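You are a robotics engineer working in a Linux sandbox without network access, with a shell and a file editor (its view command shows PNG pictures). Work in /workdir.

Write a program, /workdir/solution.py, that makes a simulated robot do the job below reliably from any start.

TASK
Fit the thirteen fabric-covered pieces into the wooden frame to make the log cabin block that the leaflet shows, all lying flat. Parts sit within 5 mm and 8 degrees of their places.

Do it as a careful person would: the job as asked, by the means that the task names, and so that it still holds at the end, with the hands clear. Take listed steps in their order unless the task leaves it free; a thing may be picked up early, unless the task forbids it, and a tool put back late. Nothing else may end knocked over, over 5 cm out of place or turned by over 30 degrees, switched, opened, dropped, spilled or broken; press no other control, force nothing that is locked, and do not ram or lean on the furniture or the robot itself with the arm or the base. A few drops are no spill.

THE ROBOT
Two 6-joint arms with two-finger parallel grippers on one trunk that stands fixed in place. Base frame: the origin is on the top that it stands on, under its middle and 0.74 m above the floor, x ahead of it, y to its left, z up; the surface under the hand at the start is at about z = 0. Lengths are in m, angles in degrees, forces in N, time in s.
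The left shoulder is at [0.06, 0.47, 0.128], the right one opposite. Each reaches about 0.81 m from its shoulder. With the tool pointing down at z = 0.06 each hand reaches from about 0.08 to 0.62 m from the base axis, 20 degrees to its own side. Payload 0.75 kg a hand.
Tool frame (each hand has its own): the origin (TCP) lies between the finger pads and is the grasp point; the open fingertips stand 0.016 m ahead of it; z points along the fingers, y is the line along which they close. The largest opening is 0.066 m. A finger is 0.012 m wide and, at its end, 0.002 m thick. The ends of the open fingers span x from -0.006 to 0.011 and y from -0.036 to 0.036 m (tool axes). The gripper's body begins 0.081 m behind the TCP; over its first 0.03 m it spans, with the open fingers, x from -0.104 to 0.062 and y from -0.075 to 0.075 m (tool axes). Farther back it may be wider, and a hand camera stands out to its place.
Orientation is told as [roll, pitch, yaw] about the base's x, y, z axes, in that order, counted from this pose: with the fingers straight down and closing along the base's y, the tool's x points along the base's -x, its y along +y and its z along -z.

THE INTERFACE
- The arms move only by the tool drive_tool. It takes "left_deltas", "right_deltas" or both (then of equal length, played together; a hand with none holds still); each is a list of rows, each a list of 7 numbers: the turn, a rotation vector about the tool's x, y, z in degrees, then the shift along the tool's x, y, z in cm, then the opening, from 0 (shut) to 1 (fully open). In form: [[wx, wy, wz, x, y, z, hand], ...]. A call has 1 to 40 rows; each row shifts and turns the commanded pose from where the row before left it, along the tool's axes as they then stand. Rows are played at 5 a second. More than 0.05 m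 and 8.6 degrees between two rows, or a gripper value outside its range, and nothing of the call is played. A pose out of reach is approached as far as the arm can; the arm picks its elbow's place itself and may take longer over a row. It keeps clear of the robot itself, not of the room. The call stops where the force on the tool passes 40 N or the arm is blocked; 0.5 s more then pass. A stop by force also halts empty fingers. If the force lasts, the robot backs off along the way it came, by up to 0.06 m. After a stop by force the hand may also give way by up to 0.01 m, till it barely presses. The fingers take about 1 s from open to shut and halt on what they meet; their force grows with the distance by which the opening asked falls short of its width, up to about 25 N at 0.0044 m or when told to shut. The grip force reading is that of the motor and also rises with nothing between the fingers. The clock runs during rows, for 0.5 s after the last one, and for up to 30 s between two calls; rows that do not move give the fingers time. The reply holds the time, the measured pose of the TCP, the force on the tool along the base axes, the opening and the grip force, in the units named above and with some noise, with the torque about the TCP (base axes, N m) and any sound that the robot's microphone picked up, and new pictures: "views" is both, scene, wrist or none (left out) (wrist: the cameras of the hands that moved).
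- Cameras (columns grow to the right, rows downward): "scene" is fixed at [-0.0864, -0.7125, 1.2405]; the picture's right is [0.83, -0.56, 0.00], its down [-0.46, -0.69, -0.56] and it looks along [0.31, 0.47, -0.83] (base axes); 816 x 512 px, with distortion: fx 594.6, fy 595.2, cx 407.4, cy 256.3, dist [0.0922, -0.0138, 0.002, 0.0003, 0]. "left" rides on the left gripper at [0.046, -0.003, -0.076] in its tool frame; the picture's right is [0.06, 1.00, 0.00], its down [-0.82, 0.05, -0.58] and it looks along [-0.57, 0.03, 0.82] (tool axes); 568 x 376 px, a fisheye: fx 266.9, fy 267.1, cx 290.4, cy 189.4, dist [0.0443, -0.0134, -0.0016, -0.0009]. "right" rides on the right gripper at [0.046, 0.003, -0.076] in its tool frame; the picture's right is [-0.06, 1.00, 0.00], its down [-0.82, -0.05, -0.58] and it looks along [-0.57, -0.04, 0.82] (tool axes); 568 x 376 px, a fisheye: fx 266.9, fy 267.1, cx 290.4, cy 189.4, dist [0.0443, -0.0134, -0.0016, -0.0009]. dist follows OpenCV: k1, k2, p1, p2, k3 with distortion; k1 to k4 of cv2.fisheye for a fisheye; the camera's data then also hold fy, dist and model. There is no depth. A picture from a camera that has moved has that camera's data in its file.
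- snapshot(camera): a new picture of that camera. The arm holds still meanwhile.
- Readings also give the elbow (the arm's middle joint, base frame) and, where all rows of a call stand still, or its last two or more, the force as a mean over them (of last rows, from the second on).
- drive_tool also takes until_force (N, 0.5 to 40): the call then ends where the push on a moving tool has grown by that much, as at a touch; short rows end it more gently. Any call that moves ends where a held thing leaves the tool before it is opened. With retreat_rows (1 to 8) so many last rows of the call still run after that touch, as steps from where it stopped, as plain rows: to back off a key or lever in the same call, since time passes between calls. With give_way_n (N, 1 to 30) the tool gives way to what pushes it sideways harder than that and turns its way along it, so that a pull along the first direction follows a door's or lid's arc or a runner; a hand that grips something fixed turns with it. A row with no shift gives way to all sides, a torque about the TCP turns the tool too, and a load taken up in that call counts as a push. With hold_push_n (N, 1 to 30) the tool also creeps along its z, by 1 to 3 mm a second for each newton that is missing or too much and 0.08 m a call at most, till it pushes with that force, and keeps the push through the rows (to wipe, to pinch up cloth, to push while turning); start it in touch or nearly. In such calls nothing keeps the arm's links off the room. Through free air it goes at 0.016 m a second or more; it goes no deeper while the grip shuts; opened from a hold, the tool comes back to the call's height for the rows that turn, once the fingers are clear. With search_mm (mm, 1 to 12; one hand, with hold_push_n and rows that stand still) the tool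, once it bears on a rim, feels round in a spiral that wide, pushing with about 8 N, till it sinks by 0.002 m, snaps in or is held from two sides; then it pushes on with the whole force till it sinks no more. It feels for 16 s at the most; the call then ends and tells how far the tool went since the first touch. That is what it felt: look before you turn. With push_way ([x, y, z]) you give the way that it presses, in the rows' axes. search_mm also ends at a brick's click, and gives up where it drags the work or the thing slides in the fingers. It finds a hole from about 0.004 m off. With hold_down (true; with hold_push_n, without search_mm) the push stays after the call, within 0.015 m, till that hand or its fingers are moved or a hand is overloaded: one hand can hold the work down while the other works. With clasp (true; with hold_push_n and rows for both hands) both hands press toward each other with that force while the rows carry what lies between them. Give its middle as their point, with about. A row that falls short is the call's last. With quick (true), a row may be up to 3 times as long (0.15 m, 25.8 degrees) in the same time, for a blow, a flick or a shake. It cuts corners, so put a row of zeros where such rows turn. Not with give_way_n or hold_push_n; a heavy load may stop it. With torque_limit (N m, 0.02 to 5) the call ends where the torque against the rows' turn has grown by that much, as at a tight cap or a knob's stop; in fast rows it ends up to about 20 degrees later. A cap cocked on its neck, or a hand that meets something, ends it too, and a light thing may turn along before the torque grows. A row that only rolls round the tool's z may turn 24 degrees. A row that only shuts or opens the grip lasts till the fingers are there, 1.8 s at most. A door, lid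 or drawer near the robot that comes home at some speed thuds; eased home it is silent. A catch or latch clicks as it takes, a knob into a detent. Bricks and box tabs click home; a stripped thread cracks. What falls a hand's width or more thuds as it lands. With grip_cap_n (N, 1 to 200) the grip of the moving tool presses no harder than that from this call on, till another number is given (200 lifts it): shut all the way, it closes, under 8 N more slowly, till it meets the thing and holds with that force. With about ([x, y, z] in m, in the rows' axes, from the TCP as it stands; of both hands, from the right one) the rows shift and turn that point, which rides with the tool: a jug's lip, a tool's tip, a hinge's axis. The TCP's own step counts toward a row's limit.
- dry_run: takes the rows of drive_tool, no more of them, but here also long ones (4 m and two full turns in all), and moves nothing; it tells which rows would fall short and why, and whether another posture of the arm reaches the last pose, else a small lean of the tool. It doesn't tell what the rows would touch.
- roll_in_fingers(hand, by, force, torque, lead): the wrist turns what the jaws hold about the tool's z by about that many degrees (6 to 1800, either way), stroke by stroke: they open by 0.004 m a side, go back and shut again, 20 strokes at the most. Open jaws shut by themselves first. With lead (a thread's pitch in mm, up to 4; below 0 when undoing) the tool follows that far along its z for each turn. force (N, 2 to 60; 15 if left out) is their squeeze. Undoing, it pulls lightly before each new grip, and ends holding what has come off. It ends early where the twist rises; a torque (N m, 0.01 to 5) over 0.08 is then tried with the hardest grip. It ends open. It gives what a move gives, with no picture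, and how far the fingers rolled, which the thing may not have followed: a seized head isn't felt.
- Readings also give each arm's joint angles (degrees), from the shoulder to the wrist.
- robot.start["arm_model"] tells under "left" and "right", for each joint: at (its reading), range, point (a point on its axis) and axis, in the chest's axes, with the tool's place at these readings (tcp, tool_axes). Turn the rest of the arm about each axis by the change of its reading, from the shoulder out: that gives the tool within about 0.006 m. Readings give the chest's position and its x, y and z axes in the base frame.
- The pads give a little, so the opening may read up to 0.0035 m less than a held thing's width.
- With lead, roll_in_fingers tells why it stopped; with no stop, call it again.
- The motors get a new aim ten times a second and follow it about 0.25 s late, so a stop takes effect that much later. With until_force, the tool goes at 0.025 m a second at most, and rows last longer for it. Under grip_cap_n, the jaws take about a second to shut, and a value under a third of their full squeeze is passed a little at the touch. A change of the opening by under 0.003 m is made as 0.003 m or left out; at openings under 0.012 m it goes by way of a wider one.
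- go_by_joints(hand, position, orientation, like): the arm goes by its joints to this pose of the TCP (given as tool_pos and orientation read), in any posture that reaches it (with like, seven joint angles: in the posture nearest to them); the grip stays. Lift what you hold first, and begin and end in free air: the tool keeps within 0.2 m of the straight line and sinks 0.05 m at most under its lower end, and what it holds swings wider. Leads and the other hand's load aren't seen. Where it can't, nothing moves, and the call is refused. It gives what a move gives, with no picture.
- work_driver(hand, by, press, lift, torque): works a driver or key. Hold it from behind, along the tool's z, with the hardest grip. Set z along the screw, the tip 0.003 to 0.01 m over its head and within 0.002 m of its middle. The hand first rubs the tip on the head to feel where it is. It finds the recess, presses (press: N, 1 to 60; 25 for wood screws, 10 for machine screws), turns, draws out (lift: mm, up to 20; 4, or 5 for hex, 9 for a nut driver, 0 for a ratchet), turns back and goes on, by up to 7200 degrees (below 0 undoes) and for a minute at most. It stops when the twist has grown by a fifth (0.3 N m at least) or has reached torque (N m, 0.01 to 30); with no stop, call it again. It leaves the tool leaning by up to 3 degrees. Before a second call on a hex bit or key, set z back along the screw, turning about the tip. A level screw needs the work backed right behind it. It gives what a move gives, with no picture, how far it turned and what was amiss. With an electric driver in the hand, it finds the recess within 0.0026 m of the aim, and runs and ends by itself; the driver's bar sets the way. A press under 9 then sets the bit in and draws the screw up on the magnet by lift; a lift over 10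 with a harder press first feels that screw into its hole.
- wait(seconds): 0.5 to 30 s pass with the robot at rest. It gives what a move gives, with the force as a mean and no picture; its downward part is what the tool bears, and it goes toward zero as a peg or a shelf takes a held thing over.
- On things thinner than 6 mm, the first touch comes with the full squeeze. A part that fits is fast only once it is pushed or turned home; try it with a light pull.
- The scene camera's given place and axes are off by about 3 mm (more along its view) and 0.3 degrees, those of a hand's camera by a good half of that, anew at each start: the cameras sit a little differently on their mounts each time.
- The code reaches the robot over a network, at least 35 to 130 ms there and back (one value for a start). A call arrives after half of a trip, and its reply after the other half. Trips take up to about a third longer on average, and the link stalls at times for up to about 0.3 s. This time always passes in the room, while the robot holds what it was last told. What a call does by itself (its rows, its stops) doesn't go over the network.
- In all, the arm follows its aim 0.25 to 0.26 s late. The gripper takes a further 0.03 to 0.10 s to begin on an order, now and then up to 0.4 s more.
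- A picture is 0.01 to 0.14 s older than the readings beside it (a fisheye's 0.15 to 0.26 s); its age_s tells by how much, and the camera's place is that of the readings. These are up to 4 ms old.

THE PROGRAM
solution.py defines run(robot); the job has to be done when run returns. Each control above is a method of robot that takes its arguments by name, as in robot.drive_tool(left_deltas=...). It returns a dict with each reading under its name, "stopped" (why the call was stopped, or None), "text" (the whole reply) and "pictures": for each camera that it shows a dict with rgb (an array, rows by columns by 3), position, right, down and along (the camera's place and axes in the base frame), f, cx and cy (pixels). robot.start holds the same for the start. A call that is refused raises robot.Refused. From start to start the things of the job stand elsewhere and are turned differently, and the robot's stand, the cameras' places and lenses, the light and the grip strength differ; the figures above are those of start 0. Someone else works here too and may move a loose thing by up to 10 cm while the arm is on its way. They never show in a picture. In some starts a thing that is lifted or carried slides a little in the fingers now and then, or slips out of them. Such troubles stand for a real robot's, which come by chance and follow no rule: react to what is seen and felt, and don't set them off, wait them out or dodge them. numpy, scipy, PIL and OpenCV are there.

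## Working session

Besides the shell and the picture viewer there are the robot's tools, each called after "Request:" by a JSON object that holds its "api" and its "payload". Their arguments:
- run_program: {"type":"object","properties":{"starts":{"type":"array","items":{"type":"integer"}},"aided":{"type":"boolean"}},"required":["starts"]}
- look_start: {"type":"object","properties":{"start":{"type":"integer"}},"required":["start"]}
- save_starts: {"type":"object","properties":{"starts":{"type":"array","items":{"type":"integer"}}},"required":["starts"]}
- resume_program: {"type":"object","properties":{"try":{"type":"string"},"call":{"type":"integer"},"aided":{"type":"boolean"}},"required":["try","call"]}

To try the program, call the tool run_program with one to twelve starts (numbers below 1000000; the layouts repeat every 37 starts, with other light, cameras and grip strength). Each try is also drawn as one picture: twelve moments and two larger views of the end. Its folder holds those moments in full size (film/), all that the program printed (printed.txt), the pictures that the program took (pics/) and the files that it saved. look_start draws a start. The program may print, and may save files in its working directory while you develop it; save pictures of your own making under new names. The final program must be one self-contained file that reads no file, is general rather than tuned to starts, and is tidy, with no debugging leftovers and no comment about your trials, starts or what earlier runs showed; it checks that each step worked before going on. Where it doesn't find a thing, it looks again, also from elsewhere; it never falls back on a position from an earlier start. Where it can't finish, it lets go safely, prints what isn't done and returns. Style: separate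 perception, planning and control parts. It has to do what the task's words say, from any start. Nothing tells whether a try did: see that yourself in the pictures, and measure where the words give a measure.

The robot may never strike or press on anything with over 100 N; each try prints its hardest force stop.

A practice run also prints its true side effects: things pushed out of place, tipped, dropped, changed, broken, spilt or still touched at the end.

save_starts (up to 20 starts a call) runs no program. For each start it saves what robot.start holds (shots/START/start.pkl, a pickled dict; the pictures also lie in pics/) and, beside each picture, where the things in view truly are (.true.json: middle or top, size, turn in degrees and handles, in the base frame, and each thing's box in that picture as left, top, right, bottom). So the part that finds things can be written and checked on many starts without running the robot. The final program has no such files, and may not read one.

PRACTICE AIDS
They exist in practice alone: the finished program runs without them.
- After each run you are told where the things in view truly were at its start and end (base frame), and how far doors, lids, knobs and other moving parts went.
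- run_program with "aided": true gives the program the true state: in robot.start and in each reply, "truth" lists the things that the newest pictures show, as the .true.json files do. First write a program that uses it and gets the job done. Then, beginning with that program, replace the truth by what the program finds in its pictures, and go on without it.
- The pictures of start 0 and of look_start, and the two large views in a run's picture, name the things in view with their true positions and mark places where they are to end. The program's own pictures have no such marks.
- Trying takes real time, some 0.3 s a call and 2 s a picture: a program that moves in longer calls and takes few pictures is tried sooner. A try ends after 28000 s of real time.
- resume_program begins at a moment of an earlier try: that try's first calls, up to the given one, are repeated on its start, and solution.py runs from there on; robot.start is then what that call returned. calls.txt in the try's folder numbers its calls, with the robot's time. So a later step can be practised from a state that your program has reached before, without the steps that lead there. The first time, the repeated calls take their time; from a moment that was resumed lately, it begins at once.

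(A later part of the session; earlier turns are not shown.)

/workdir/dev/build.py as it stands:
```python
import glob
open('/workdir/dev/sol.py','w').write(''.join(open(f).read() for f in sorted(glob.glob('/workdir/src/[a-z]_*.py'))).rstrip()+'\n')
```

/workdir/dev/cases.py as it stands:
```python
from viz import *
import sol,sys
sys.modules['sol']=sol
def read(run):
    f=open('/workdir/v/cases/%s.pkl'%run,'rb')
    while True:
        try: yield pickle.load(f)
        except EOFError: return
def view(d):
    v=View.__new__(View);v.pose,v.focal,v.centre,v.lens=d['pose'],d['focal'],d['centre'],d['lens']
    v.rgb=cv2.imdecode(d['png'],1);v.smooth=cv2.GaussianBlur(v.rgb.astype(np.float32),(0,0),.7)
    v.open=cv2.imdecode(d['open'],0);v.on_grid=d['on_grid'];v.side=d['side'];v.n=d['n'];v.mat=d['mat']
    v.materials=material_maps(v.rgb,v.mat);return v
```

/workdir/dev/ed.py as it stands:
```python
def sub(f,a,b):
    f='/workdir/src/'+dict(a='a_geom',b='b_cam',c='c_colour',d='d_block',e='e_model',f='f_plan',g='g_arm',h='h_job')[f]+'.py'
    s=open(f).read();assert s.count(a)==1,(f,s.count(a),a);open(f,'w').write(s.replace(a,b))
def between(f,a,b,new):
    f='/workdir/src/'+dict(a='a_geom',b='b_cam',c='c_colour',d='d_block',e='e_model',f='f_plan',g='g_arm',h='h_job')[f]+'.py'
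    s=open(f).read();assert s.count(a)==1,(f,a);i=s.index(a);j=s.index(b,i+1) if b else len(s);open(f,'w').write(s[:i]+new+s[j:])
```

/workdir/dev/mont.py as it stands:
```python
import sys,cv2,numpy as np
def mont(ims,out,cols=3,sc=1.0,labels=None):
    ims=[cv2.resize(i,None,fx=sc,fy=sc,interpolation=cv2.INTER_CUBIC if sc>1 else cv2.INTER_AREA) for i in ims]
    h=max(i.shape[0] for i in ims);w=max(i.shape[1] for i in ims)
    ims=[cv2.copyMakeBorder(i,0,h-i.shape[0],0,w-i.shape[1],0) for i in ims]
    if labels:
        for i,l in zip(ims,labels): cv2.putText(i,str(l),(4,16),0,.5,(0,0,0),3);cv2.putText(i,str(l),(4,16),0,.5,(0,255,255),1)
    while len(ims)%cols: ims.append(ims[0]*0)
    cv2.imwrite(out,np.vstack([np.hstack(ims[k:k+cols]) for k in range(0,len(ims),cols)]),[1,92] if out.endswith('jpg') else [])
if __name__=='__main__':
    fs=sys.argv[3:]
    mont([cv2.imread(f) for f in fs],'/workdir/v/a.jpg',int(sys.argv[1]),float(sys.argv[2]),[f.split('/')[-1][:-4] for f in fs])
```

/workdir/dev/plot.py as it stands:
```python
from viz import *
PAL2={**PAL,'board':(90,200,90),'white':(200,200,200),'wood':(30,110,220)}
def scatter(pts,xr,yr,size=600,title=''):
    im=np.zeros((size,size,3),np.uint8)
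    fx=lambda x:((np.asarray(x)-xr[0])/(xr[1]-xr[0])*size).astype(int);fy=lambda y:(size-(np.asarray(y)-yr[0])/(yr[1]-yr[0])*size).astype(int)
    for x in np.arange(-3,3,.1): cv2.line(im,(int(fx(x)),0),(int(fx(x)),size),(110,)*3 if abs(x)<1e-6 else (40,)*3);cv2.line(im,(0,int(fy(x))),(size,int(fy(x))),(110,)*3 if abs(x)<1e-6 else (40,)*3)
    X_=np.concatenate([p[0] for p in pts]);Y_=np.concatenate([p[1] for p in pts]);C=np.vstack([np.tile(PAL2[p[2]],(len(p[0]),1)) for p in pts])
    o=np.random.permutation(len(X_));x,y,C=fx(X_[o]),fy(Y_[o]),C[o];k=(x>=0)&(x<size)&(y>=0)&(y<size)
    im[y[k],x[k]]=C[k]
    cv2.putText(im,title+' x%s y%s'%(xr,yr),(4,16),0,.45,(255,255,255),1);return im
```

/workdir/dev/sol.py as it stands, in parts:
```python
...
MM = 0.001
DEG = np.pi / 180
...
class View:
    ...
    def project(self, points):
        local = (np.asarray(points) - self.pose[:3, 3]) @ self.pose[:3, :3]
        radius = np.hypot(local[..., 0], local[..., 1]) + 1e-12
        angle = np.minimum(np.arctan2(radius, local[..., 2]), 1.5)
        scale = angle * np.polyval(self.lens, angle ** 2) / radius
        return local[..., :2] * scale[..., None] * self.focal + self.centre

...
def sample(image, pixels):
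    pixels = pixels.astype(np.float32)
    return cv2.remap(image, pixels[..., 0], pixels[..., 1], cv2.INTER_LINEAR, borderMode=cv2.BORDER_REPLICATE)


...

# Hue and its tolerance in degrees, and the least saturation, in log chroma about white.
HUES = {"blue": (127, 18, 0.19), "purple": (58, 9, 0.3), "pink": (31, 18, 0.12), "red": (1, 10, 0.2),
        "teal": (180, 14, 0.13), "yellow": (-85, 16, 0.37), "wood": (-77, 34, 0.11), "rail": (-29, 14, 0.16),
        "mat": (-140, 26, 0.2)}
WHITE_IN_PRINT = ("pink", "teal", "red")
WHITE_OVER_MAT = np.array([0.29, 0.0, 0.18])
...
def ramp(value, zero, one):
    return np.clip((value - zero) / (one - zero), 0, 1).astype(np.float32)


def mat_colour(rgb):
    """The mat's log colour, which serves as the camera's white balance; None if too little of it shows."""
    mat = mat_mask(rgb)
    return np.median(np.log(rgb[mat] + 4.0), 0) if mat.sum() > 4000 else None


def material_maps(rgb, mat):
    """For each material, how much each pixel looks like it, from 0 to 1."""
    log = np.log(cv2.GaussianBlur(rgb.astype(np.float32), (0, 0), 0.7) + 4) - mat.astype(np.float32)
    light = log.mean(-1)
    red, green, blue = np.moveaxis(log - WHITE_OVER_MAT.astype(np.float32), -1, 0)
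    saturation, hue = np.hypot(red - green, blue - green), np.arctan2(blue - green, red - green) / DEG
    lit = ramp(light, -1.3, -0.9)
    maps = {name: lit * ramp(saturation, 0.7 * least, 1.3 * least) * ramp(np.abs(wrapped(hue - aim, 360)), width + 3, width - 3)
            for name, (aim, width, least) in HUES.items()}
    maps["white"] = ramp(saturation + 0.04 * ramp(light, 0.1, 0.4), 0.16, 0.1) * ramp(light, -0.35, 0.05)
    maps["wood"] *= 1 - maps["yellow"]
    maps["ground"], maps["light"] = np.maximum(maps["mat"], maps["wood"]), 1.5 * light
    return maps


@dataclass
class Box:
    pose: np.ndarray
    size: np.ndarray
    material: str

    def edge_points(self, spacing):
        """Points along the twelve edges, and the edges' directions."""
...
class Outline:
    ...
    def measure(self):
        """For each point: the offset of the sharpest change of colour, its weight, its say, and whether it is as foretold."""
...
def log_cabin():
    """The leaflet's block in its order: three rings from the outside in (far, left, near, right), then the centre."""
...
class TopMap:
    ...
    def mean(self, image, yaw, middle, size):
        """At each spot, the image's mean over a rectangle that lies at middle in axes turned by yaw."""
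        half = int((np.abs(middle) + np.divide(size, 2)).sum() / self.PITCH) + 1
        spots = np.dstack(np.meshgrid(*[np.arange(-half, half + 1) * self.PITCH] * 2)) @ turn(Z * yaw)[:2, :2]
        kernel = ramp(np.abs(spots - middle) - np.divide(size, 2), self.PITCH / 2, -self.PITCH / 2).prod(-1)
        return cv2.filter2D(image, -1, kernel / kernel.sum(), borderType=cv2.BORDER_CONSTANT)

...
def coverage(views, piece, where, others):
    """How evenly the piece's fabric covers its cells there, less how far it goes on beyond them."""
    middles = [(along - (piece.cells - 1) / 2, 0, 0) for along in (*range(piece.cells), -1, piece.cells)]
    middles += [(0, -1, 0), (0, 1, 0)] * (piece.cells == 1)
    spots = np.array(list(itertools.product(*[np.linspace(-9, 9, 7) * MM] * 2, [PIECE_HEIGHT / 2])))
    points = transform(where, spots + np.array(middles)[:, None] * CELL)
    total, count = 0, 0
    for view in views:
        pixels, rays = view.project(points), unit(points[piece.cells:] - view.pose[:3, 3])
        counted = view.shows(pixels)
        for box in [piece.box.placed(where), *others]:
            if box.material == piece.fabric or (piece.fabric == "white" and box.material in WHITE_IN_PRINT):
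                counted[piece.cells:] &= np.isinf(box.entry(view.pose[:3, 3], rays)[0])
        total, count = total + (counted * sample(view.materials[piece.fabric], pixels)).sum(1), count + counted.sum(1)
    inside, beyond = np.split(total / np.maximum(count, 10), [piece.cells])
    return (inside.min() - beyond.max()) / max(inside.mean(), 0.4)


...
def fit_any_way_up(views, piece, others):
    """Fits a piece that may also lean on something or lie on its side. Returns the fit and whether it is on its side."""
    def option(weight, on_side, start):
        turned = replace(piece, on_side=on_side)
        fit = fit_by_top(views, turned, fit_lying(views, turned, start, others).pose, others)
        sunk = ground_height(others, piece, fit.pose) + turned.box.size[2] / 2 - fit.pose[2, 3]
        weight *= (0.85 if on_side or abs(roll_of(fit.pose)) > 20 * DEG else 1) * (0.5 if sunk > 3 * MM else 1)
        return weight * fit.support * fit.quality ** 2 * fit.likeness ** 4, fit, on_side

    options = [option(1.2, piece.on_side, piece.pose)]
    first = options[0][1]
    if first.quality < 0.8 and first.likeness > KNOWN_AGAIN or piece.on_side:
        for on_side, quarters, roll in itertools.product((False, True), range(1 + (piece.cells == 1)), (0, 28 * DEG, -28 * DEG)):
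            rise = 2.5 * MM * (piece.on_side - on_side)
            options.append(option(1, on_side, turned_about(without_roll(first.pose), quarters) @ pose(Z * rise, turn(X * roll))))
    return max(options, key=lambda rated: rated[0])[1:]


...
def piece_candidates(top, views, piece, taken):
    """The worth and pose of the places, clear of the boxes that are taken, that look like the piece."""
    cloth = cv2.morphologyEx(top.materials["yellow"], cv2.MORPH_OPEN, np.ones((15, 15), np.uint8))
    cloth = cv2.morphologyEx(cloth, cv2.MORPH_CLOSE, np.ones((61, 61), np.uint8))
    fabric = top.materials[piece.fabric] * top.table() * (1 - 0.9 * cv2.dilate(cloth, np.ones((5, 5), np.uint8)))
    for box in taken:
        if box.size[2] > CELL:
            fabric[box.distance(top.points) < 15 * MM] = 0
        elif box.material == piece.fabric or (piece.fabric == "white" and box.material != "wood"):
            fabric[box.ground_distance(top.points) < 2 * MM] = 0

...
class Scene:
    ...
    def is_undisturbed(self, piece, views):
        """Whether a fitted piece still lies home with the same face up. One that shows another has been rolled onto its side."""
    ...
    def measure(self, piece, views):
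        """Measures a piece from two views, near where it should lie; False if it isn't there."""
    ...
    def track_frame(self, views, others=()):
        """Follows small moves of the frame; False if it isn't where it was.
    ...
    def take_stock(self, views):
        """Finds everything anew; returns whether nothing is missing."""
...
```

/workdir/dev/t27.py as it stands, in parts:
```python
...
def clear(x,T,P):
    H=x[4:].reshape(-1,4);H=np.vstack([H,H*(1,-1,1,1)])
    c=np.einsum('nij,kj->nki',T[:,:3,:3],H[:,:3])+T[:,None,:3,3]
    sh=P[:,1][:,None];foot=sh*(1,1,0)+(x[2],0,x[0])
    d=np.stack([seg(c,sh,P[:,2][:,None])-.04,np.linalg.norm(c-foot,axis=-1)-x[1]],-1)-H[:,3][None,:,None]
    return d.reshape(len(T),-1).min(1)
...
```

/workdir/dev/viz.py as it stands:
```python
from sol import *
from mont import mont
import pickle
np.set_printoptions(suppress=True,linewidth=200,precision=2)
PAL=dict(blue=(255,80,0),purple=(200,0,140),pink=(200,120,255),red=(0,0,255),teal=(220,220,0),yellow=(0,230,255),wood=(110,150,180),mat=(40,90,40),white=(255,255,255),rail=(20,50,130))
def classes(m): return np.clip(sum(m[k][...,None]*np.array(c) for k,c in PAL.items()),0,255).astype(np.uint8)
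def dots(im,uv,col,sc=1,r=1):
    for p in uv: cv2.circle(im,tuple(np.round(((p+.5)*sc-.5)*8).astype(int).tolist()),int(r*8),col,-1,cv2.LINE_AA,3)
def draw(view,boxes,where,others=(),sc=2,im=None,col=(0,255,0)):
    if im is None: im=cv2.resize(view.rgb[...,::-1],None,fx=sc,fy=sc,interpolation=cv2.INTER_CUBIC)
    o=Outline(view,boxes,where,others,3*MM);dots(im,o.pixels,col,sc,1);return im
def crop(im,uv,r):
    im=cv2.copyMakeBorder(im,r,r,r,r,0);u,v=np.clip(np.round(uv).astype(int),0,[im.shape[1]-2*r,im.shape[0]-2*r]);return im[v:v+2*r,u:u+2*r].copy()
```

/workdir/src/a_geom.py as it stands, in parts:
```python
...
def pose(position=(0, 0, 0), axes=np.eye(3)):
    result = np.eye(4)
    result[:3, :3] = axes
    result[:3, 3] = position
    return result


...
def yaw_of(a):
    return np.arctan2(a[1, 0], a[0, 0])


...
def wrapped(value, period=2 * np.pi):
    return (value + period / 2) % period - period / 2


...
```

View /workdir/v/a.jpg

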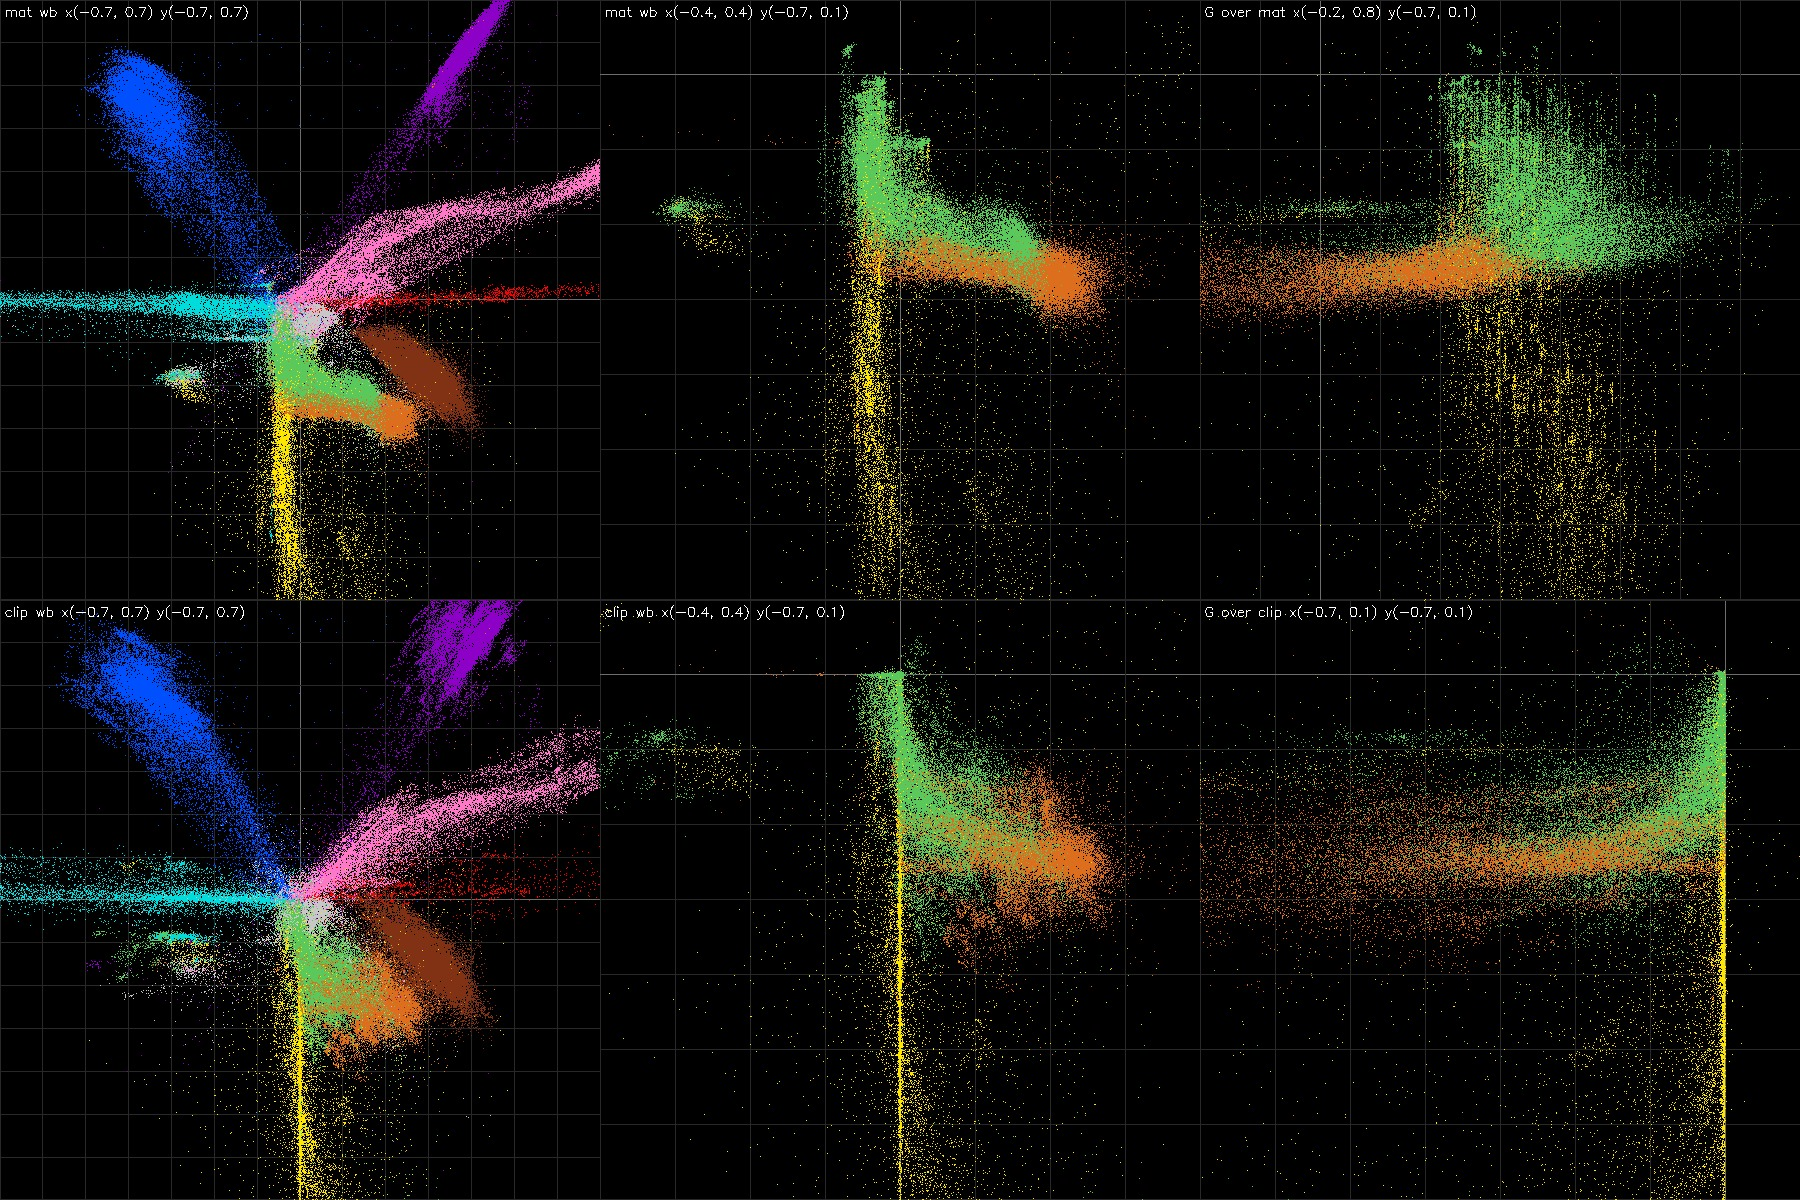

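```bash
cd /workdir/dev; cat > ev.py <<'E'
"""ev.py KINDS FABRICS RUNGLOB...: re-runs saved perception steps."""
from cases import *
import glob,time
LOG=[]
def note(tag,**k): LOG.append((tag,k))
sol.note=note
def load(b):
    S=pickle.loads(b)
    for p,q in zip(S.pieces,log_cabin()):
        for k,v in vars(q).items(): vars(p).setdefault(k,v)
    vars(S).setdefault('base',np.eye(4));return S
def truth(c,S):
    n,t=max([(n,t) for n,t in c['truth'].values() if t['name']=='block frame'],key=lambda a:a[0])
    off=np.r_[S.frame[:2,3]-t['centre'][:2],0]
    first=min(d['n'] for d in c['views'])
    return [(t,np.array(t['centre'])+off) for n,t in c['truth'].values() if 'fabric' in t['name'] and n>=first]
def err(p,T):
    e=[(np.linalg.norm(p.pose[:3,3]-x),abs(wrapped(yaw_of(p.pose)/DEG-t['yaw'],90 if p.cells==1 else 180))) for t,x in T if abs(t['size'][0]-p.length)<.002]
    d,a=min(e) if e else (9,0);return d/MM,a
if __name__=='__main__':
  kinds,fabs=sys.argv[1],sys.argv[2]
  for fn in sorted(f for g in sys.argv[3:] for f in glob.glob('/workdir/v/cases/%s.pkl'%g)):
    run=fn.split('/')[-1][:-4];stocks=0
    for c in read(run):
        if c['kind'][0] not in kinds: continue
        S=load(c['scene']);LOG.clear()
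        if c['kind']=='measure':
            p=S.pieces[c['piece']]
            if fabs!='all' and p.fabric not in fabs: continue
            r=S.measure(p,[view(d) for d in c['views']]);tag,k=LOG[-1];f=k['fit']
            p.pose=f.pose;d,a=err(p,truth(c,S))
            print(run,c['n'],p,tag,'was',int(c['result']),'now',int(r),'q%.2f c%.2f l%.2f'%(f.quality,k['cover'],f.likeness),'err %.1f %.1f'%(d,a),'side' if p.on_side else '','!!' if not r or d>4 else '',flush=True)
        elif c['kind']=='take_stock':
            stocks+=1
            if stocks>2: continue
            r=S.take_stock([view(d) for d in c['views']]);T=truth(c,S) if S.frame is not None else []
            w={}
            for tag,k in LOG:
                if tag=='candidate' and k['piece'].pose is not None and np.allclose(k['piece'].pose,k['fit'].pose): w[k['piece']]=k['height']+k['fit'].quality+k['cover']
            print(run,c['n'],len(c['views']),'stock was',int(c['result']),'now',int(r),'missing',[str(p) for p in S.loose if p.pose is None],'off',[(str(p),round(err(p,T)[0])) for p in S.loose if p.pose is not None and err(p,T)[0]>5],'weak',[(str(p),round(float(x),2)) for p,x in w.items() if x<2],flush=True)
        else:
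            vs=[view(d) for d in c['views']];S.track_frame(vs)
            print(run,c['n'],len(vs),'check: amiss',[str(p) for p in S.pieces if p.fitted and not S.is_undisturbed(p,vs)],'least likeness',min(k['likeness'] for t,k in LOG if t=='same'),flush=True)
E
export OMP_NUM_THREADS=1; time python3 ev.py m yellow,white,pink '027*' > ../v/e0.txt 2>&1; grep -c . ../v/e0.txt; grep '!!' ../v/e0.txt; cat ../v/d1.txt
```

```text
107
027_start1033 313 yellow 4-cell piece piece was 0 now 0 q0.72 c0.01 l0.84 err 2.7 0.7  !!
027_start1033 356 yellow 4-cell piece piece was 0 now 0 q0.15 c0.60 l0.94 err 742.6 60.5  !!
027_start1033 361 yellow 3-cell piece piece was 0 now 0 q0.43 c0.47 l0.95 err 14.4 0.4 side !!
027_start1033 454 yellow 3-cell piece piece was 0 now 0 q0.26 c0.01 l0.78 err 9.1 1.0  !!
027_start1033 1572 white 1-cell piece piece was 0 now 0 q0.44 c0.82 l0.96 err 1.3 0.6  !!
027_start2037 295 yellow 4-cell piece piece was 0 now 0 q0.03 c0.06 l0.19 err 16.5 3.5  !!
027_start2040 163 pink 5-cell piece piece was 0 now 0 q0.61 c-1.53 l0.94 err 44.3 0.1  !!
027_start2058 583 yellow 3-cell piece piece was 0 now 0 q0.27 c0.54 l0.90 err 22.2 0.9 side !!
real	0m48.209s
user	0m47.137s
sys	0m0.442s
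```

```bash
cd /workdir/dev; rm -f ../v/a.jpg; cat > t74.py <<'E'
from ev import *
ims=[]
for a in sys.argv[1:]:
    run,ns=a.split(':');ns=[int(n) for n in ns.split(',')]
    for c in read(run):
        if c['n'] in ns and c['kind']=='measure':
            S=load(c['scene']);p=S.pieces[c['piece']];vs=[view(d) for d in c['views']];S.measure(p,vs);k=LOG[-1][1]
            for v in vs:
                uv=v.project(k['fit'].pose[:3,3]);ims+=[crop(draw(v,k['boxes'],k['fit'].pose,k['others'],1),uv,150),crop(classes(v.materials),uv,150)]
mont(ims,'/workdir/v/a.jpg',8 if len(ims)>12 else 4,.75 if len(ims)>12 else 1.2)
E
python3 t74.py 027_start1033:313,356,361,454,1572 027_start2037:295 027_start2058:583 027_start2040:163; cat ../v/d1.txt; pgrep -af dump2
```

```text
017_start26 diverged at 71: dry_run vs drive_tool 71
017_start29 diverged at 86: snapshot vs drive_tool 86
017_start31 diverged at 108: dry_run vs drive_tool 108
017_start32 diverged at 121: dry_run vs drive_tool 121
```

View /workdir/v/a.jpg

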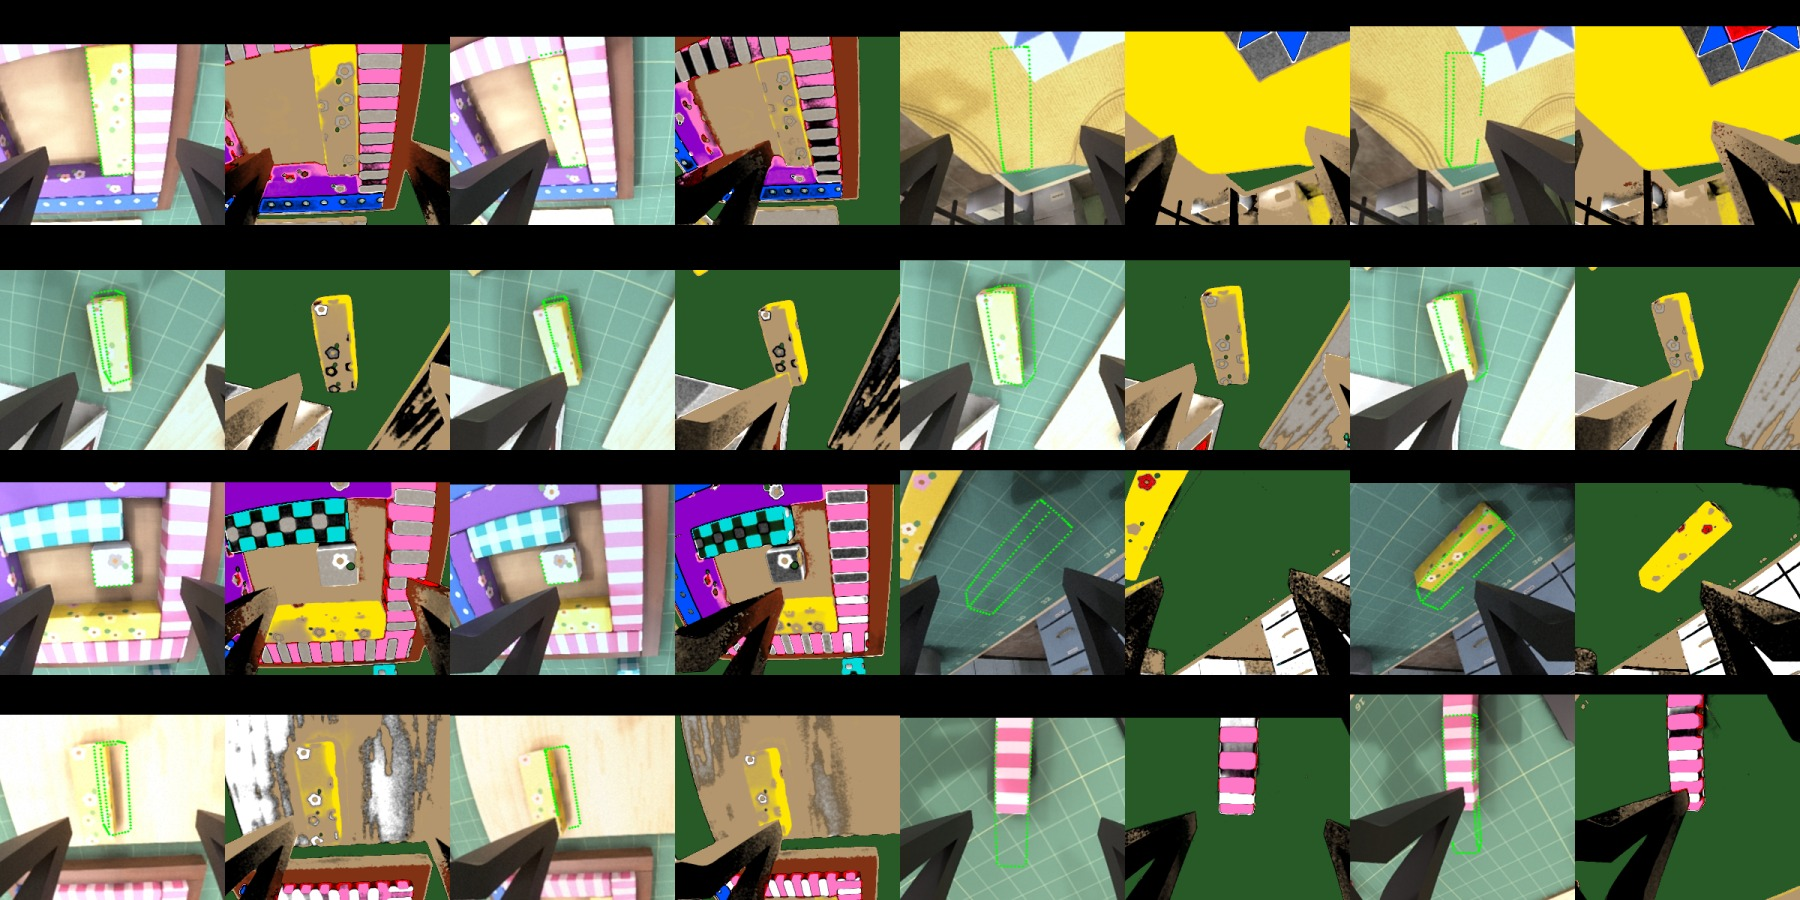

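```bash
cd /workdir/dev; python3 - <<'E'
from cases import *
import glob
for fn in sorted(glob.glob('/workdir/v/cases/027*.pkl'))+sorted(glob.glob('/workdir/v/cases/017*.pkl')):
    run=fn.split('/')[-1][:-4];R={'left':[],'right':[]};seen=set()
    for c in read(run):
        for d in c['views']:
            if d['n'] in seen: continue
            seen.add(d['n']);rgb=cv2.imdecode(d['png'],1);m=mat_colour(rgb)
            if m is None: continue
            sm=cv2.GaussianBlur(rgb.astype(np.float32),(0,0),1);op=cv2.imdecode(d['open'],0)>0
            top=np.percentile(sm[op],99.7,axis=0);flat=(sm[op]>top*.98).mean(0);k=np.log(top+4)
            R[d['side']].append([m[0]-m[1],m[2]-m[1],k[0]-k[1],k[2]-k[1],*top,*flat])
    for s,r in R.items():
        r=np.array(r);q=lambda x:' '.join('%5.2f'%y for y in np.percentile(x,[5,50,95])) if len(x) else '-'
        ok=r[:,7:].min(1)>.012
        print(run[4:],s[0],'mat rg',q(r[:,0]),'bg',q(r[:,1]),'| clip %2d/%2d rg'%(ok.sum(),len(r)),q(r[ok,2]),'bg',q(r[ok,3]),'G',np.percentile(r[:,5],[5,50,95]).round())
E
```

```text
start1004 l mat rg -0.26 -0.25 -0.24 bg -0.19 -0.18 -0.17 | clip  0/46 rg - bg - G [180. 201. 233.]
start1004 r mat rg -0.18 -0.17 -0.15 bg -0.26 -0.25 -0.24 | clip  2/42 rg  0.14  0.20  0.26 bg -0.07 -0.04 -0.02 G [178. 200. 222.]
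start1033 l mat rg -0.31 -0.30 -0.29 bg -0.11 -0.11 -0.10 | clip 17/40 rg -0.06 -0.05  0.00 bg -0.03 -0.00  0.03 G [236. 248. 255.]
start1033 r mat rg -0.33 -0.32 -0.31 bg -0.10 -0.09 -0.09 | clip 84/86 rg -0.08 -0.03 -0.00 bg -0.00 -0.00  0.00 G [252. 255. 255.]
start13 l mat rg -0.26 -0.25 -0.24 bg -0.17 -0.17 -0.16 | clip 24/62 rg  0.00  0.00  0.00 bg -0.01 -0.00  0.00 G [249. 255. 255.]
start13 r mat rg -0.25 -0.25 -0.23 bg -0.15 -0.15 -0.14 | clip 50/56 rg  0.00  0.00  0.00 bg -0.00 -0.00 -0.00 G [254. 255. 255.]
start2013 l mat rg -0.28 -0.26 -0.25 bg -0.18 -0.17 -0.17 | clip  0/58 rg - bg - G [212. 232. 247.]
start2013 r mat rg -0.27 -0.26 -0.24 bg -0.18 -0.17 -0.17 | clip 59/62 rg  0.00  0.00  0.00 bg -0.00 -0.00 -0.00 G [255. 255. 255.]
start2017 l mat rg -0.28 -0.27 -0.26 bg -0.14 -0.14 -0.13 | clip 27/30 rg -0.04 -0.00  0.00 bg -0.00 -0.00  0.01 G [247. 255. 255.]
start2017 r mat rg -0.25 -0.24 -0.23 bg -0.18 -0.17 -0.17 | clip 25/46 rg  0.00  0.00  0.00 bg -0.00 -0.00  0.00 G [233. 255. 255.]
start2023 l mat rg -0.28 -0.26 -0.25 bg -0.16 -0.14 -0.14 | clip 53/62 rg  0.00  0.00  0.00 bg -0.01 -0.00  0.00 G [255. 255. 255.]
start2023 r mat rg -0.31 -0.30 -0.29 bg -0.16 -0.15 -0.15 | clip  1/28 rg  0.08  0.08  0.08 bg  0.04  0.04  0.04 G [221. 241. 253.]
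start2030 l mat rg -0.22 -0.22 -0.21 bg -0.22 -0.21 -0.21 | clip  9/14 rg  0.00  0.00  0.00 bg -0.00 -0.00 -0.00 G [255. 255. 255.]
start2030 r mat rg -0.20 -0.19 -0.18 bg -0.25 -0.24 -0.23 | clip  0/14 rg - bg - G [238. 254. 255.]
start2037 l mat rg -0.32 -0.31 -0.30 bg -0.09 -0.08 -0.08 | clip 17/38 rg  0.00  0.00  0.00 bg -0.00 -0.00  0.00 G [236. 255. 255.]
start2037 r mat rg -0.36 -0.35 -0.33 bg -0.05 -0.04 -0.04 | clip  4/50 rg -0.00  0.01  0.07 bg  0.02  0.05  0.09 G [211. 229. 246.]
start2040 l mat rg -0.27 -0.26 -0.24 bg -0.18 -0.16 -0.15 | clip 25/41 rg  0.00  0.00  0.00 bg -0.00 -0.00  0.00 G [254. 255. 255.]
start2040 r mat rg -0.25 -0.24 -0.22 bg -0.20 -0.19 -0.18 | clip  5/28 rg  0.00  0.00  0.03 bg -0.02 -0.02 -0.01 G [224. 248. 255.]
start2058 l mat rg -0.25 -0.24 -0.23 bg -0.17 -0.16 -0.16 | clip 14/52 rg  0.00  0.00  0.00 bg -0.00 -0.00 -0.00 G [241. 255. 255.]
start2058 r mat rg -0.26 -0.25 -0.24 bg -0.16 -0.15 -0.15 | clip 52/66 rg  0.00  0.00  0.03 bg -0.02 -0.00 -0.00 G [240. 255. 255.]
start26 l mat rg -0.32 -0.31 -0.29 bg -0.15 -0.14 -0.14 | clip  0/10 rg - bg - G [206. 219. 237.]
start26 r mat rg -0.27 -0.27 -0.26 bg -0.17 -0.16 -0.15 | clip  0/ 6 rg - bg - G [235. 242. 252.]
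start29 l mat rg -0.33 -0.32 -0.31 bg -0.13 -0.12 -0.11 | clip  1/12 rg  0.02  0.02  0.02 bg  0.03  0.03  0.03 G [201. 222. 239.]
start29 r mat rg -0.30 -0.30 -0.30 bg -0.15 -0.14 -0.14 | clip  0/ 6 rg - bg - G [206. 222. 244.]
start31 l mat rg -0.32 -0.30 -0.29 bg -0.15 -0.14 -0.13 | clip  1/10 rg  0.00  0.00  0.00 bg -0.00 -0.00 -0.00 G [232. 245. 255.]
start31 r mat rg -0.25 -0.24 -0.24 bg -0.20 -0.19 -0.17 | clip  2/10 rg  0.00  0.00  0.00 bg -0.00 -0.00 -0.00 G [254. 255. 255.]
start32 l mat rg -0.26 -0.25 -0.24 bg -0.14 -0.14 -0.13 | clip 13/20 rg  0.00  0.00  0.00 bg -0.01 -0.00 -0.00 G [254. 255. 255.]
start32 r mat rg -0.29 -0.28 -0.27 bg -0.15 -0.14 -0.14 | clip  0/14 rg - bg - G [227. 239. 246.]
```

```bash
cd /workdir/dev; cat > e75.py <<'E'
from ed import *
sub('b','''    pixels = pixels.astype(np.float32)
    return cv2.remap(image, pixels[..., 0], pixels[..., 1], cv2.INTER_LINEAR, borderMode=cv2.BORDER_REPLICATE)
''','''    """The image's values between its pixels. Bytes stand for values from 0 to 1."""
    pixels = pixels.astype(np.float32)
    values = cv2.remap(image, pixels[..., 0], pixels[..., 1], cv2.INTER_LINEAR, borderMode=cv2.BORDER_REPLICATE)
    return values / np.float32(255) if image.dtype == np.uint8 else values
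''')
between('c','# Hue and its','WHITE_IN_PRINT','''# Hue and its tolerance in degrees, and the least saturation, in log chroma about white.
HUES = {"blue": (127, 18, 0.19), "purple": (58, 9, 0.3), "pink": (38, 25, 0.12), "red": (1, 10, 0.2),
        "teal": (180, 14, 0.13), "yellow": (-88, 20, 0.1), "wood": (-77, 34, 0.11), "rail": (-29, 14, 0.16),
        "mat": (-140, 26, 0.2)}
''')
between('c','def material_maps','@dataclass','''def material_maps(rgb, mat):
    """For each material, how much each pixel looks like it, as bytes; and how light each pixel is.

    Where glare has washed out the red, yellow fabric and wood differ only by degree.
    """
    log = np.log(cv2.GaussianBlur(rgb.astype(np.float32), (0, 0), 0.7) + 4) - mat.astype(np.float32)
    light = log.mean(-1)
    red, green, blue = np.moveaxis(log - WHITE_OVER_MAT.astype(np.float32), -1, 0)
    red, blue = red - green, blue - green
    saturation, hue = np.hypot(red, blue), np.arctan2(blue, red) / DEG
    lit, washed = ramp(light, -1.3, -0.9), ramp(light, 0.15, 0.3) * ramp(red, 0.07, 0.02)
    maps = {name: lit * ramp(saturation, 0.7 * least, 1.3 * least) * ramp(np.abs(wrapped(hue - aim, 360)), width + 3, width - 3)
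            for name, (aim, width, least) in HUES.items()}
    maps["white"] = ramp(saturation + 0.04 * ramp(light, 0.1, 0.4), 0.16, 0.1) * ramp(light, -0.35, 0.05)
    maps["pink"] *= ramp(blue - 0.4 * red, 0.22, 0.16)
    maps["yellow"] *= np.maximum(ramp(saturation, 0.28, 0.46), washed * ramp(saturation, 0.08, 0.36))
    maps["wood"] *= 1 - maps["yellow"]
    maps["ground"] = np.maximum(maps["mat"], maps["wood"])
    return {name: np.rint(255 * likeness).astype(np.uint8) for name, likeness in maps.items()} | {"light": 1.5 * light}


''')
sub('d','''    return (inside.min() - beyond.max()) / max(inside.mean(), 0.4)''','''    return (inside.min() - beyond.max()) / max(inside.mean() - beyond.min(), 0.4)''')
sub('d','''    cloth = cv2.morphologyEx(top.materials["yellow"], cv2''','''    cloth = cv2.morphologyEx(ramp(top.materials["yellow"], 0.6, 0.85), cv2''')
E
python3 e75.py; python3 build.py; sed -i 's/def classes(m): return np.clip(sum(m\[k\]\[...,None\]\*np.array(c)/def classes(m): return np.clip(sum(m[k][...,None]\/255*np.array(c)/' viz.py; export OMP_NUM_THREADS=1; python3 ev.py m yellow,white,pink '027*' > ../v/e1.txt 2>&1; grep '!!' ../v/e1.txt; rm -f ../v/a.jpg; python3 t74.py 027_start1033:313,361,454,1572 027_start2058:583; cat ../v/d1.txt
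```

```text
027_start1033 356 yellow 4-cell piece piece was 0 now 0 q0.15 c0.17 l0.89 err 745.9 71.3  !!
027_start1033 361 yellow 3-cell piece piece was 0 now 0 q0.27 c0.77 l0.77 err 9.2 0.9  !!
027_start1033 1572 white 1-cell piece piece was 0 now 1 q0.75 c0.95 l0.88 err 5.1 0.5 side !!
027_start2037 295 yellow 4-cell piece piece was 0 now 0 q0.04 c0.06 l0.19 err 16.6 3.1  !!
027_start2040 163 pink 5-cell piece piece was 0 now 0 q0.60 c-1.52 l0.94 err 44.3 0.1  !!
027_start2058 583 yellow 3-cell piece piece was 0 now 0 q0.12 c-0.09 l0.45 err 24.1 0.6  !!
017_start26 diverged at 71: dry_run vs drive_tool 71
017_start29 diverged at 86: snapshot vs drive_tool 86
017_start31 diverged at 108: dry_run vs drive_tool 108
017_start32 diverged at 121: dry_run vs drive_tool 121
```

View /workdir/v/a.jpg

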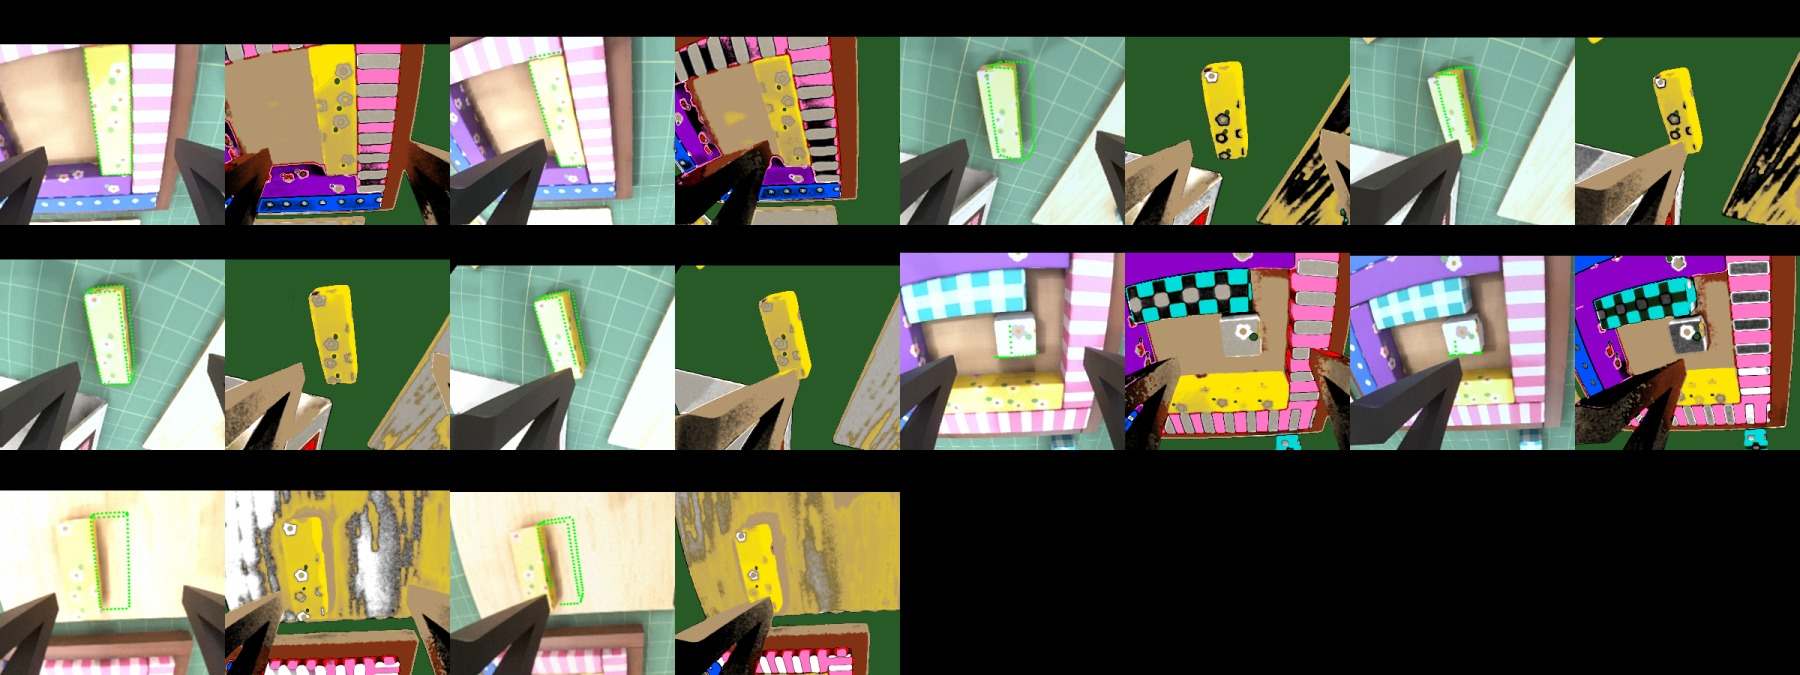

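```bash
cd /workdir/dev; python3 - <<'E'
from plot import *
R=pickle.load(open('/workdir/v/cols.pkl','rb'))
import collections
D=collections.defaultdict(list)
for run,n,name,x,mat,clip in R:
    if name=='white':
        l=np.log(x+4)-mat;m=np.median(l-WHITE_OVER_MAT,0);D[run].append((n,m[0]-m[1],m[2]-m[1],np.median(l.mean(1)),*np.median(x,0),*clip))
for run,r in D.items():
    r=np.array(r);print(run,len(r),*[np.percentile(r[:,k],[5,25,50,75,95]) for k in(1,2,3)])
print(np.array([r for r in D['027_start1033'] if 1500<r[0]<1700]))
E
pgrep -af dump2; ls -la ../v/cases | tail -18
```

```text
027_start1004 36 [-0.16  0.02  0.03  0.05  0.09] [-0.13 -0.05 -0.03 -0.02 -0.01] [-0.24 -0.04  0.64  0.8   0.84]
027_start1033 57 [-0.19 -0.11 -0.05 -0.02  0.17] [-0.27 -0.09 -0.08 -0.06 -0.03] [-0.52 -0.04  0.4   0.46  0.51]
027_start13 36 [-0.18 -0.05 -0.04 -0.02  0.14] [-0.33 -0.09 -0.06 -0.02 -0.01] [-0.96 -0.04  0.19  0.52  0.66]
027_start2013 45 [-0.11 -0.03 -0.02  0.01  0.08] [-0.18 -0.08 -0.06 -0.03 -0.02] [-0.31 -0.08 -0.02  0.59  0.63]
027_start2017 37 [-0.07 -0.06 -0.05 -0.03  0.  ] [-0.15 -0.08 -0.04 -0.02 -0.  ] [-0.64 -0.15  0.41  0.53  0.6 ]
027_start2023 55 [-0.04 -0.02 -0.01  0.01  0.06] [-0.1  -0.06 -0.04 -0.03 -0.03] [-0.32  0.47  0.56  0.64  0.68]
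027_start2030 11 [-0.11 -0.08 -0.07 -0.05  0.05] [-0.31 -0.07  0.03  0.03  0.04] [-0.67 -0.09  0.39  0.45  0.51]
027_start2037 50 [0.   0.02 0.03 0.06 0.19] [-0.21 -0.1  -0.09 -0.06 -0.03] [-0.54  0.23  0.62  0.7   0.83]
027_start2040 26 [-0.09 -0.05 -0.04 -0.02  0.03] [-0.17 -0.08 -0.03 -0.02 -0.01] [-0.4  -0.04  0.4   0.52  0.57]
027_start2058 44 [-0.12 -0.05 -0.04 -0.02  0.  ] [-0.18 -0.08 -0.04 -0.03 -0.02] [-0.3  -0.03  0.41  0.47  0.52]
[[1533.     -0.04   -0.09    0.47  234.25  254.3   254.57  248.95  255.    254.99]
 [1531.     -0.13   -0.09    0.42  215.28  253.77  254.24  248.28  255.    255.  ]
 [1568.     -0.05   -0.09    0.35  231.49  250.72  251.99  254.99  255.    255.  ]
 [1572.     -0.11   -0.09    0.48  219.02  252.09  252.37  246.3   254.99  255.  ]
 [1602.     -0.05   -0.09    0.01  132.68  143.4   142.69  241.65  254.97  254.54]
 [1600.     -0.27   -0.01    0.06  152.18  205.43  223.38  254.98  254.99  254.98]]
drwxr-xr-x  2 agent agent     4096 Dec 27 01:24 .
drwxr-xr-x 11 agent agent     4096 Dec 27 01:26 ..
-rw-r--r--  1 agent agent 61632714 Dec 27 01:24 016_start11.pkl
-rw-r--r--  1 agent agent 67047830 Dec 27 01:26 016_start12.pkl
-rw-r--r--  1 agent agent  5460291 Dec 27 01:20 017_start26.pkl
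-rw-r--r--  1 agent agent  6041840 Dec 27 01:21 017_start29.pkl
-rw-r--r--  1 agent agent  7046709 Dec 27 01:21 017_start31.pkl
-rw-r--r--  1 agent agent 16169289 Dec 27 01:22 017_start32.pkl
-rw-r--r--  1 agent agent 57161872 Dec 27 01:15 027_start1004.pkl
-rw-r--r--  1 agent agent 86785181 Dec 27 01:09 027_start1033.pkl
-rw-r--r--  1 agent agent 64588955 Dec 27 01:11 027_start13.pkl
-rw-r--r--  1 agent agent 65480295 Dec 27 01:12 027_start2013.pkl
-rw-r--r--  1 agent agent 53544386 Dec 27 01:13 027_start2017.pkl
-rw-r--r--  1 agent agent 60797660 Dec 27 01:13 027_start2023.pkl
-rw-r--r--  1 agent agent 14036836 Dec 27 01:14 027_start2030.pkl
-rw-r--r--  1 agent agent 60423030 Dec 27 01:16 027_start2037.pkl
-rw-r--r--  1 agent agent 41766672 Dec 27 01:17 027_start2040.pkl
-rw-r--r--  1 agent agent 61317054 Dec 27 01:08 027_start2058.pkl
```

```bash
cd /workdir/dev; cat > e76.py <<'E'
from ed import *
sub('c','''    log = np.log(cv2.GaussianBlur(rgb.astype(np.float32), (0, 0), 0.7) + 4) - mat.astype(np.float32)
''','''    smooth = cv2.GaussianBlur(rgb.astype(np.float32), (0, 0), 0.7)
    log = np.log(smooth + 4) - mat.astype(np.float32)
''')
sub('c','''    red, blue = red - green, blue - green
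''','''    red, blue = red - green, np.maximum(blue - green, (blue - green) * ramp(smooth[..., 2], 253, 245))
''')
sub('c','''ramp(saturation + 0.04 * ramp(light, 0.1, 0.4), 0.16, 0.1)''','''ramp(np.hypot(0.75 * red + 0.01, blue) + 0.04 * ramp(light, 0.1, 0.4), 0.16, 0.1)''')
sub('d','''    first = options[0][1]
    if first.quality''','''    if options[0][1].quality < 0.6:
        options += [option(1, piece.on_side, piece.pose @ pose(way * 15 * MM)) for way in (X, -X, Y, -Y)]
    first = max(options, key=lambda rated: rated[0])[1]
    if first.quality''')
E
python3 e76.py; python3 build.py; export OMP_NUM_THREADS=1; python3 ev.py m yellow,white,pink '027*' > ../v/e1.txt 2>&1; grep '!!' ../v/e1.txt; awk '{q=substr($(NF-5),2)+0}1' ../v/e1.txt | grep -E 'q0\.[0-6]|c0\.[0-5]|c-' | grep -v '!!'
```

```text
027_start1033 356 yellow 4-cell piece piece was 0 now 0 q0.13 c0.10 l0.91 err 733.9 75.8  !!
027_start2037 295 yellow 4-cell piece piece was 0 now 0 q0.04 c0.05 l0.19 err 16.8 2.8  !!
027_start2040 163 pink 5-cell piece piece was 0 now 0 q0.57 c-1.51 l0.95 err 44.4 0.3  !!
027_start1033 116 pink 6-cell piece piece was 1 now 1 q0.94 c0.50 l0.89 err 1.2 0.1  
027_start1033 178 pink 5-cell piece piece was 1 now 1 q0.76 c0.52 l0.82 err 1.5 0.4  
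027_start1033 313 yellow 4-cell piece home was 0 now 1 q0.92 c0.54 l0.85 err 2.0 0.3  
027_start1033 361 yellow 3-cell piece piece was 0 now 1 q0.96 c0.57 l0.98 err 0.9 0.1  
027_start1033 454 yellow 3-cell piece piece was 0 now 1 q0.95 c0.46 l0.97 err 1.0 0.3  
027_start1033 953 white 2-cell piece piece was 1 now 1 q0.88 c0.56 l0.98 err 0.6 0.2  
027_start13 465 yellow 4-cell piece piece was 1 now 1 q0.97 c0.58 l0.98 err 0.7 0.1  
027_start2017 170 pink 5-cell piece piece was 1 now 1 q0.87 c0.56 l0.74 err 2.8 0.4  
027_start2058 583 yellow 3-cell piece piece was 0 now 1 q0.86 c0.28 l0.94 err 1.3 0.1  
```

```bash
cd /workdir/dev; export OMP_NUM_THREADS=1; time python3 ev.py t all '027*' 2>&1 | cut -c1-260
```

```text
027_start1004 38 12 stock was 1 now 1 missing [] off [] weak []
027_start1004 506 12 stock was 1 now 1 missing [] off [] weak []
027_start1033 38 12 stock was 1 now 1 missing [] off [] weak []
027_start1033 351 12 stock was 1 now 1 missing [] off [] weak []
027_start13 38 12 stock was 0 now 1 missing [] off [] weak []
027_start13 88 28 stock was 1 now 1 missing [] off [] weak []
027_start2013 38 12 stock was 0 now 1 missing [] off [] weak []
027_start2013 88 28 stock was 0 now 1 missing [] off [] weak [('yellow 4-cell piece', 1.92), ('yellow 3-cell piece', 1.7)]
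027_start2017 38 12 stock was 1 now 1 missing [] off [] weak []
027_start2023 38 12 stock was 1 now 1 missing [] off [] weak []
027_start2023 285 12 stock was 1 now 1 missing [] off [] weak []
027_start2030 38 12 stock was 0 now 0 missing ['pink 5-cell piece'] off [] weak []
027_start2030 88 28 stock was 0 now 0 missing ['pink 5-cell piece'] off [] weak []
027_start2037 38 12 stock was 1 now 1 missing [] off [('pink 6-cell piece', 8)] weak []
027_start2037 334 12 stock was 1 now 1 missing [] off [] weak []
027_start2040 38 12 stock was 1 now 1 missing [] off [] weak []
027_start2040 987 9 stock was 0 now 0 missing ['pink 5-cell piece'] off [] weak []
027_start2058 38 12 stock was 0 now 1 missing [] off [] weak []
027_start2058 88 28 stock was 0 now 1 missing [] off [] weak [('pink 6-cell piece', 1.88), ('yellow 3-cell piece', 1.87)]
real	6m35.039s
user	6m29.985s
sys	0m1.059s
```

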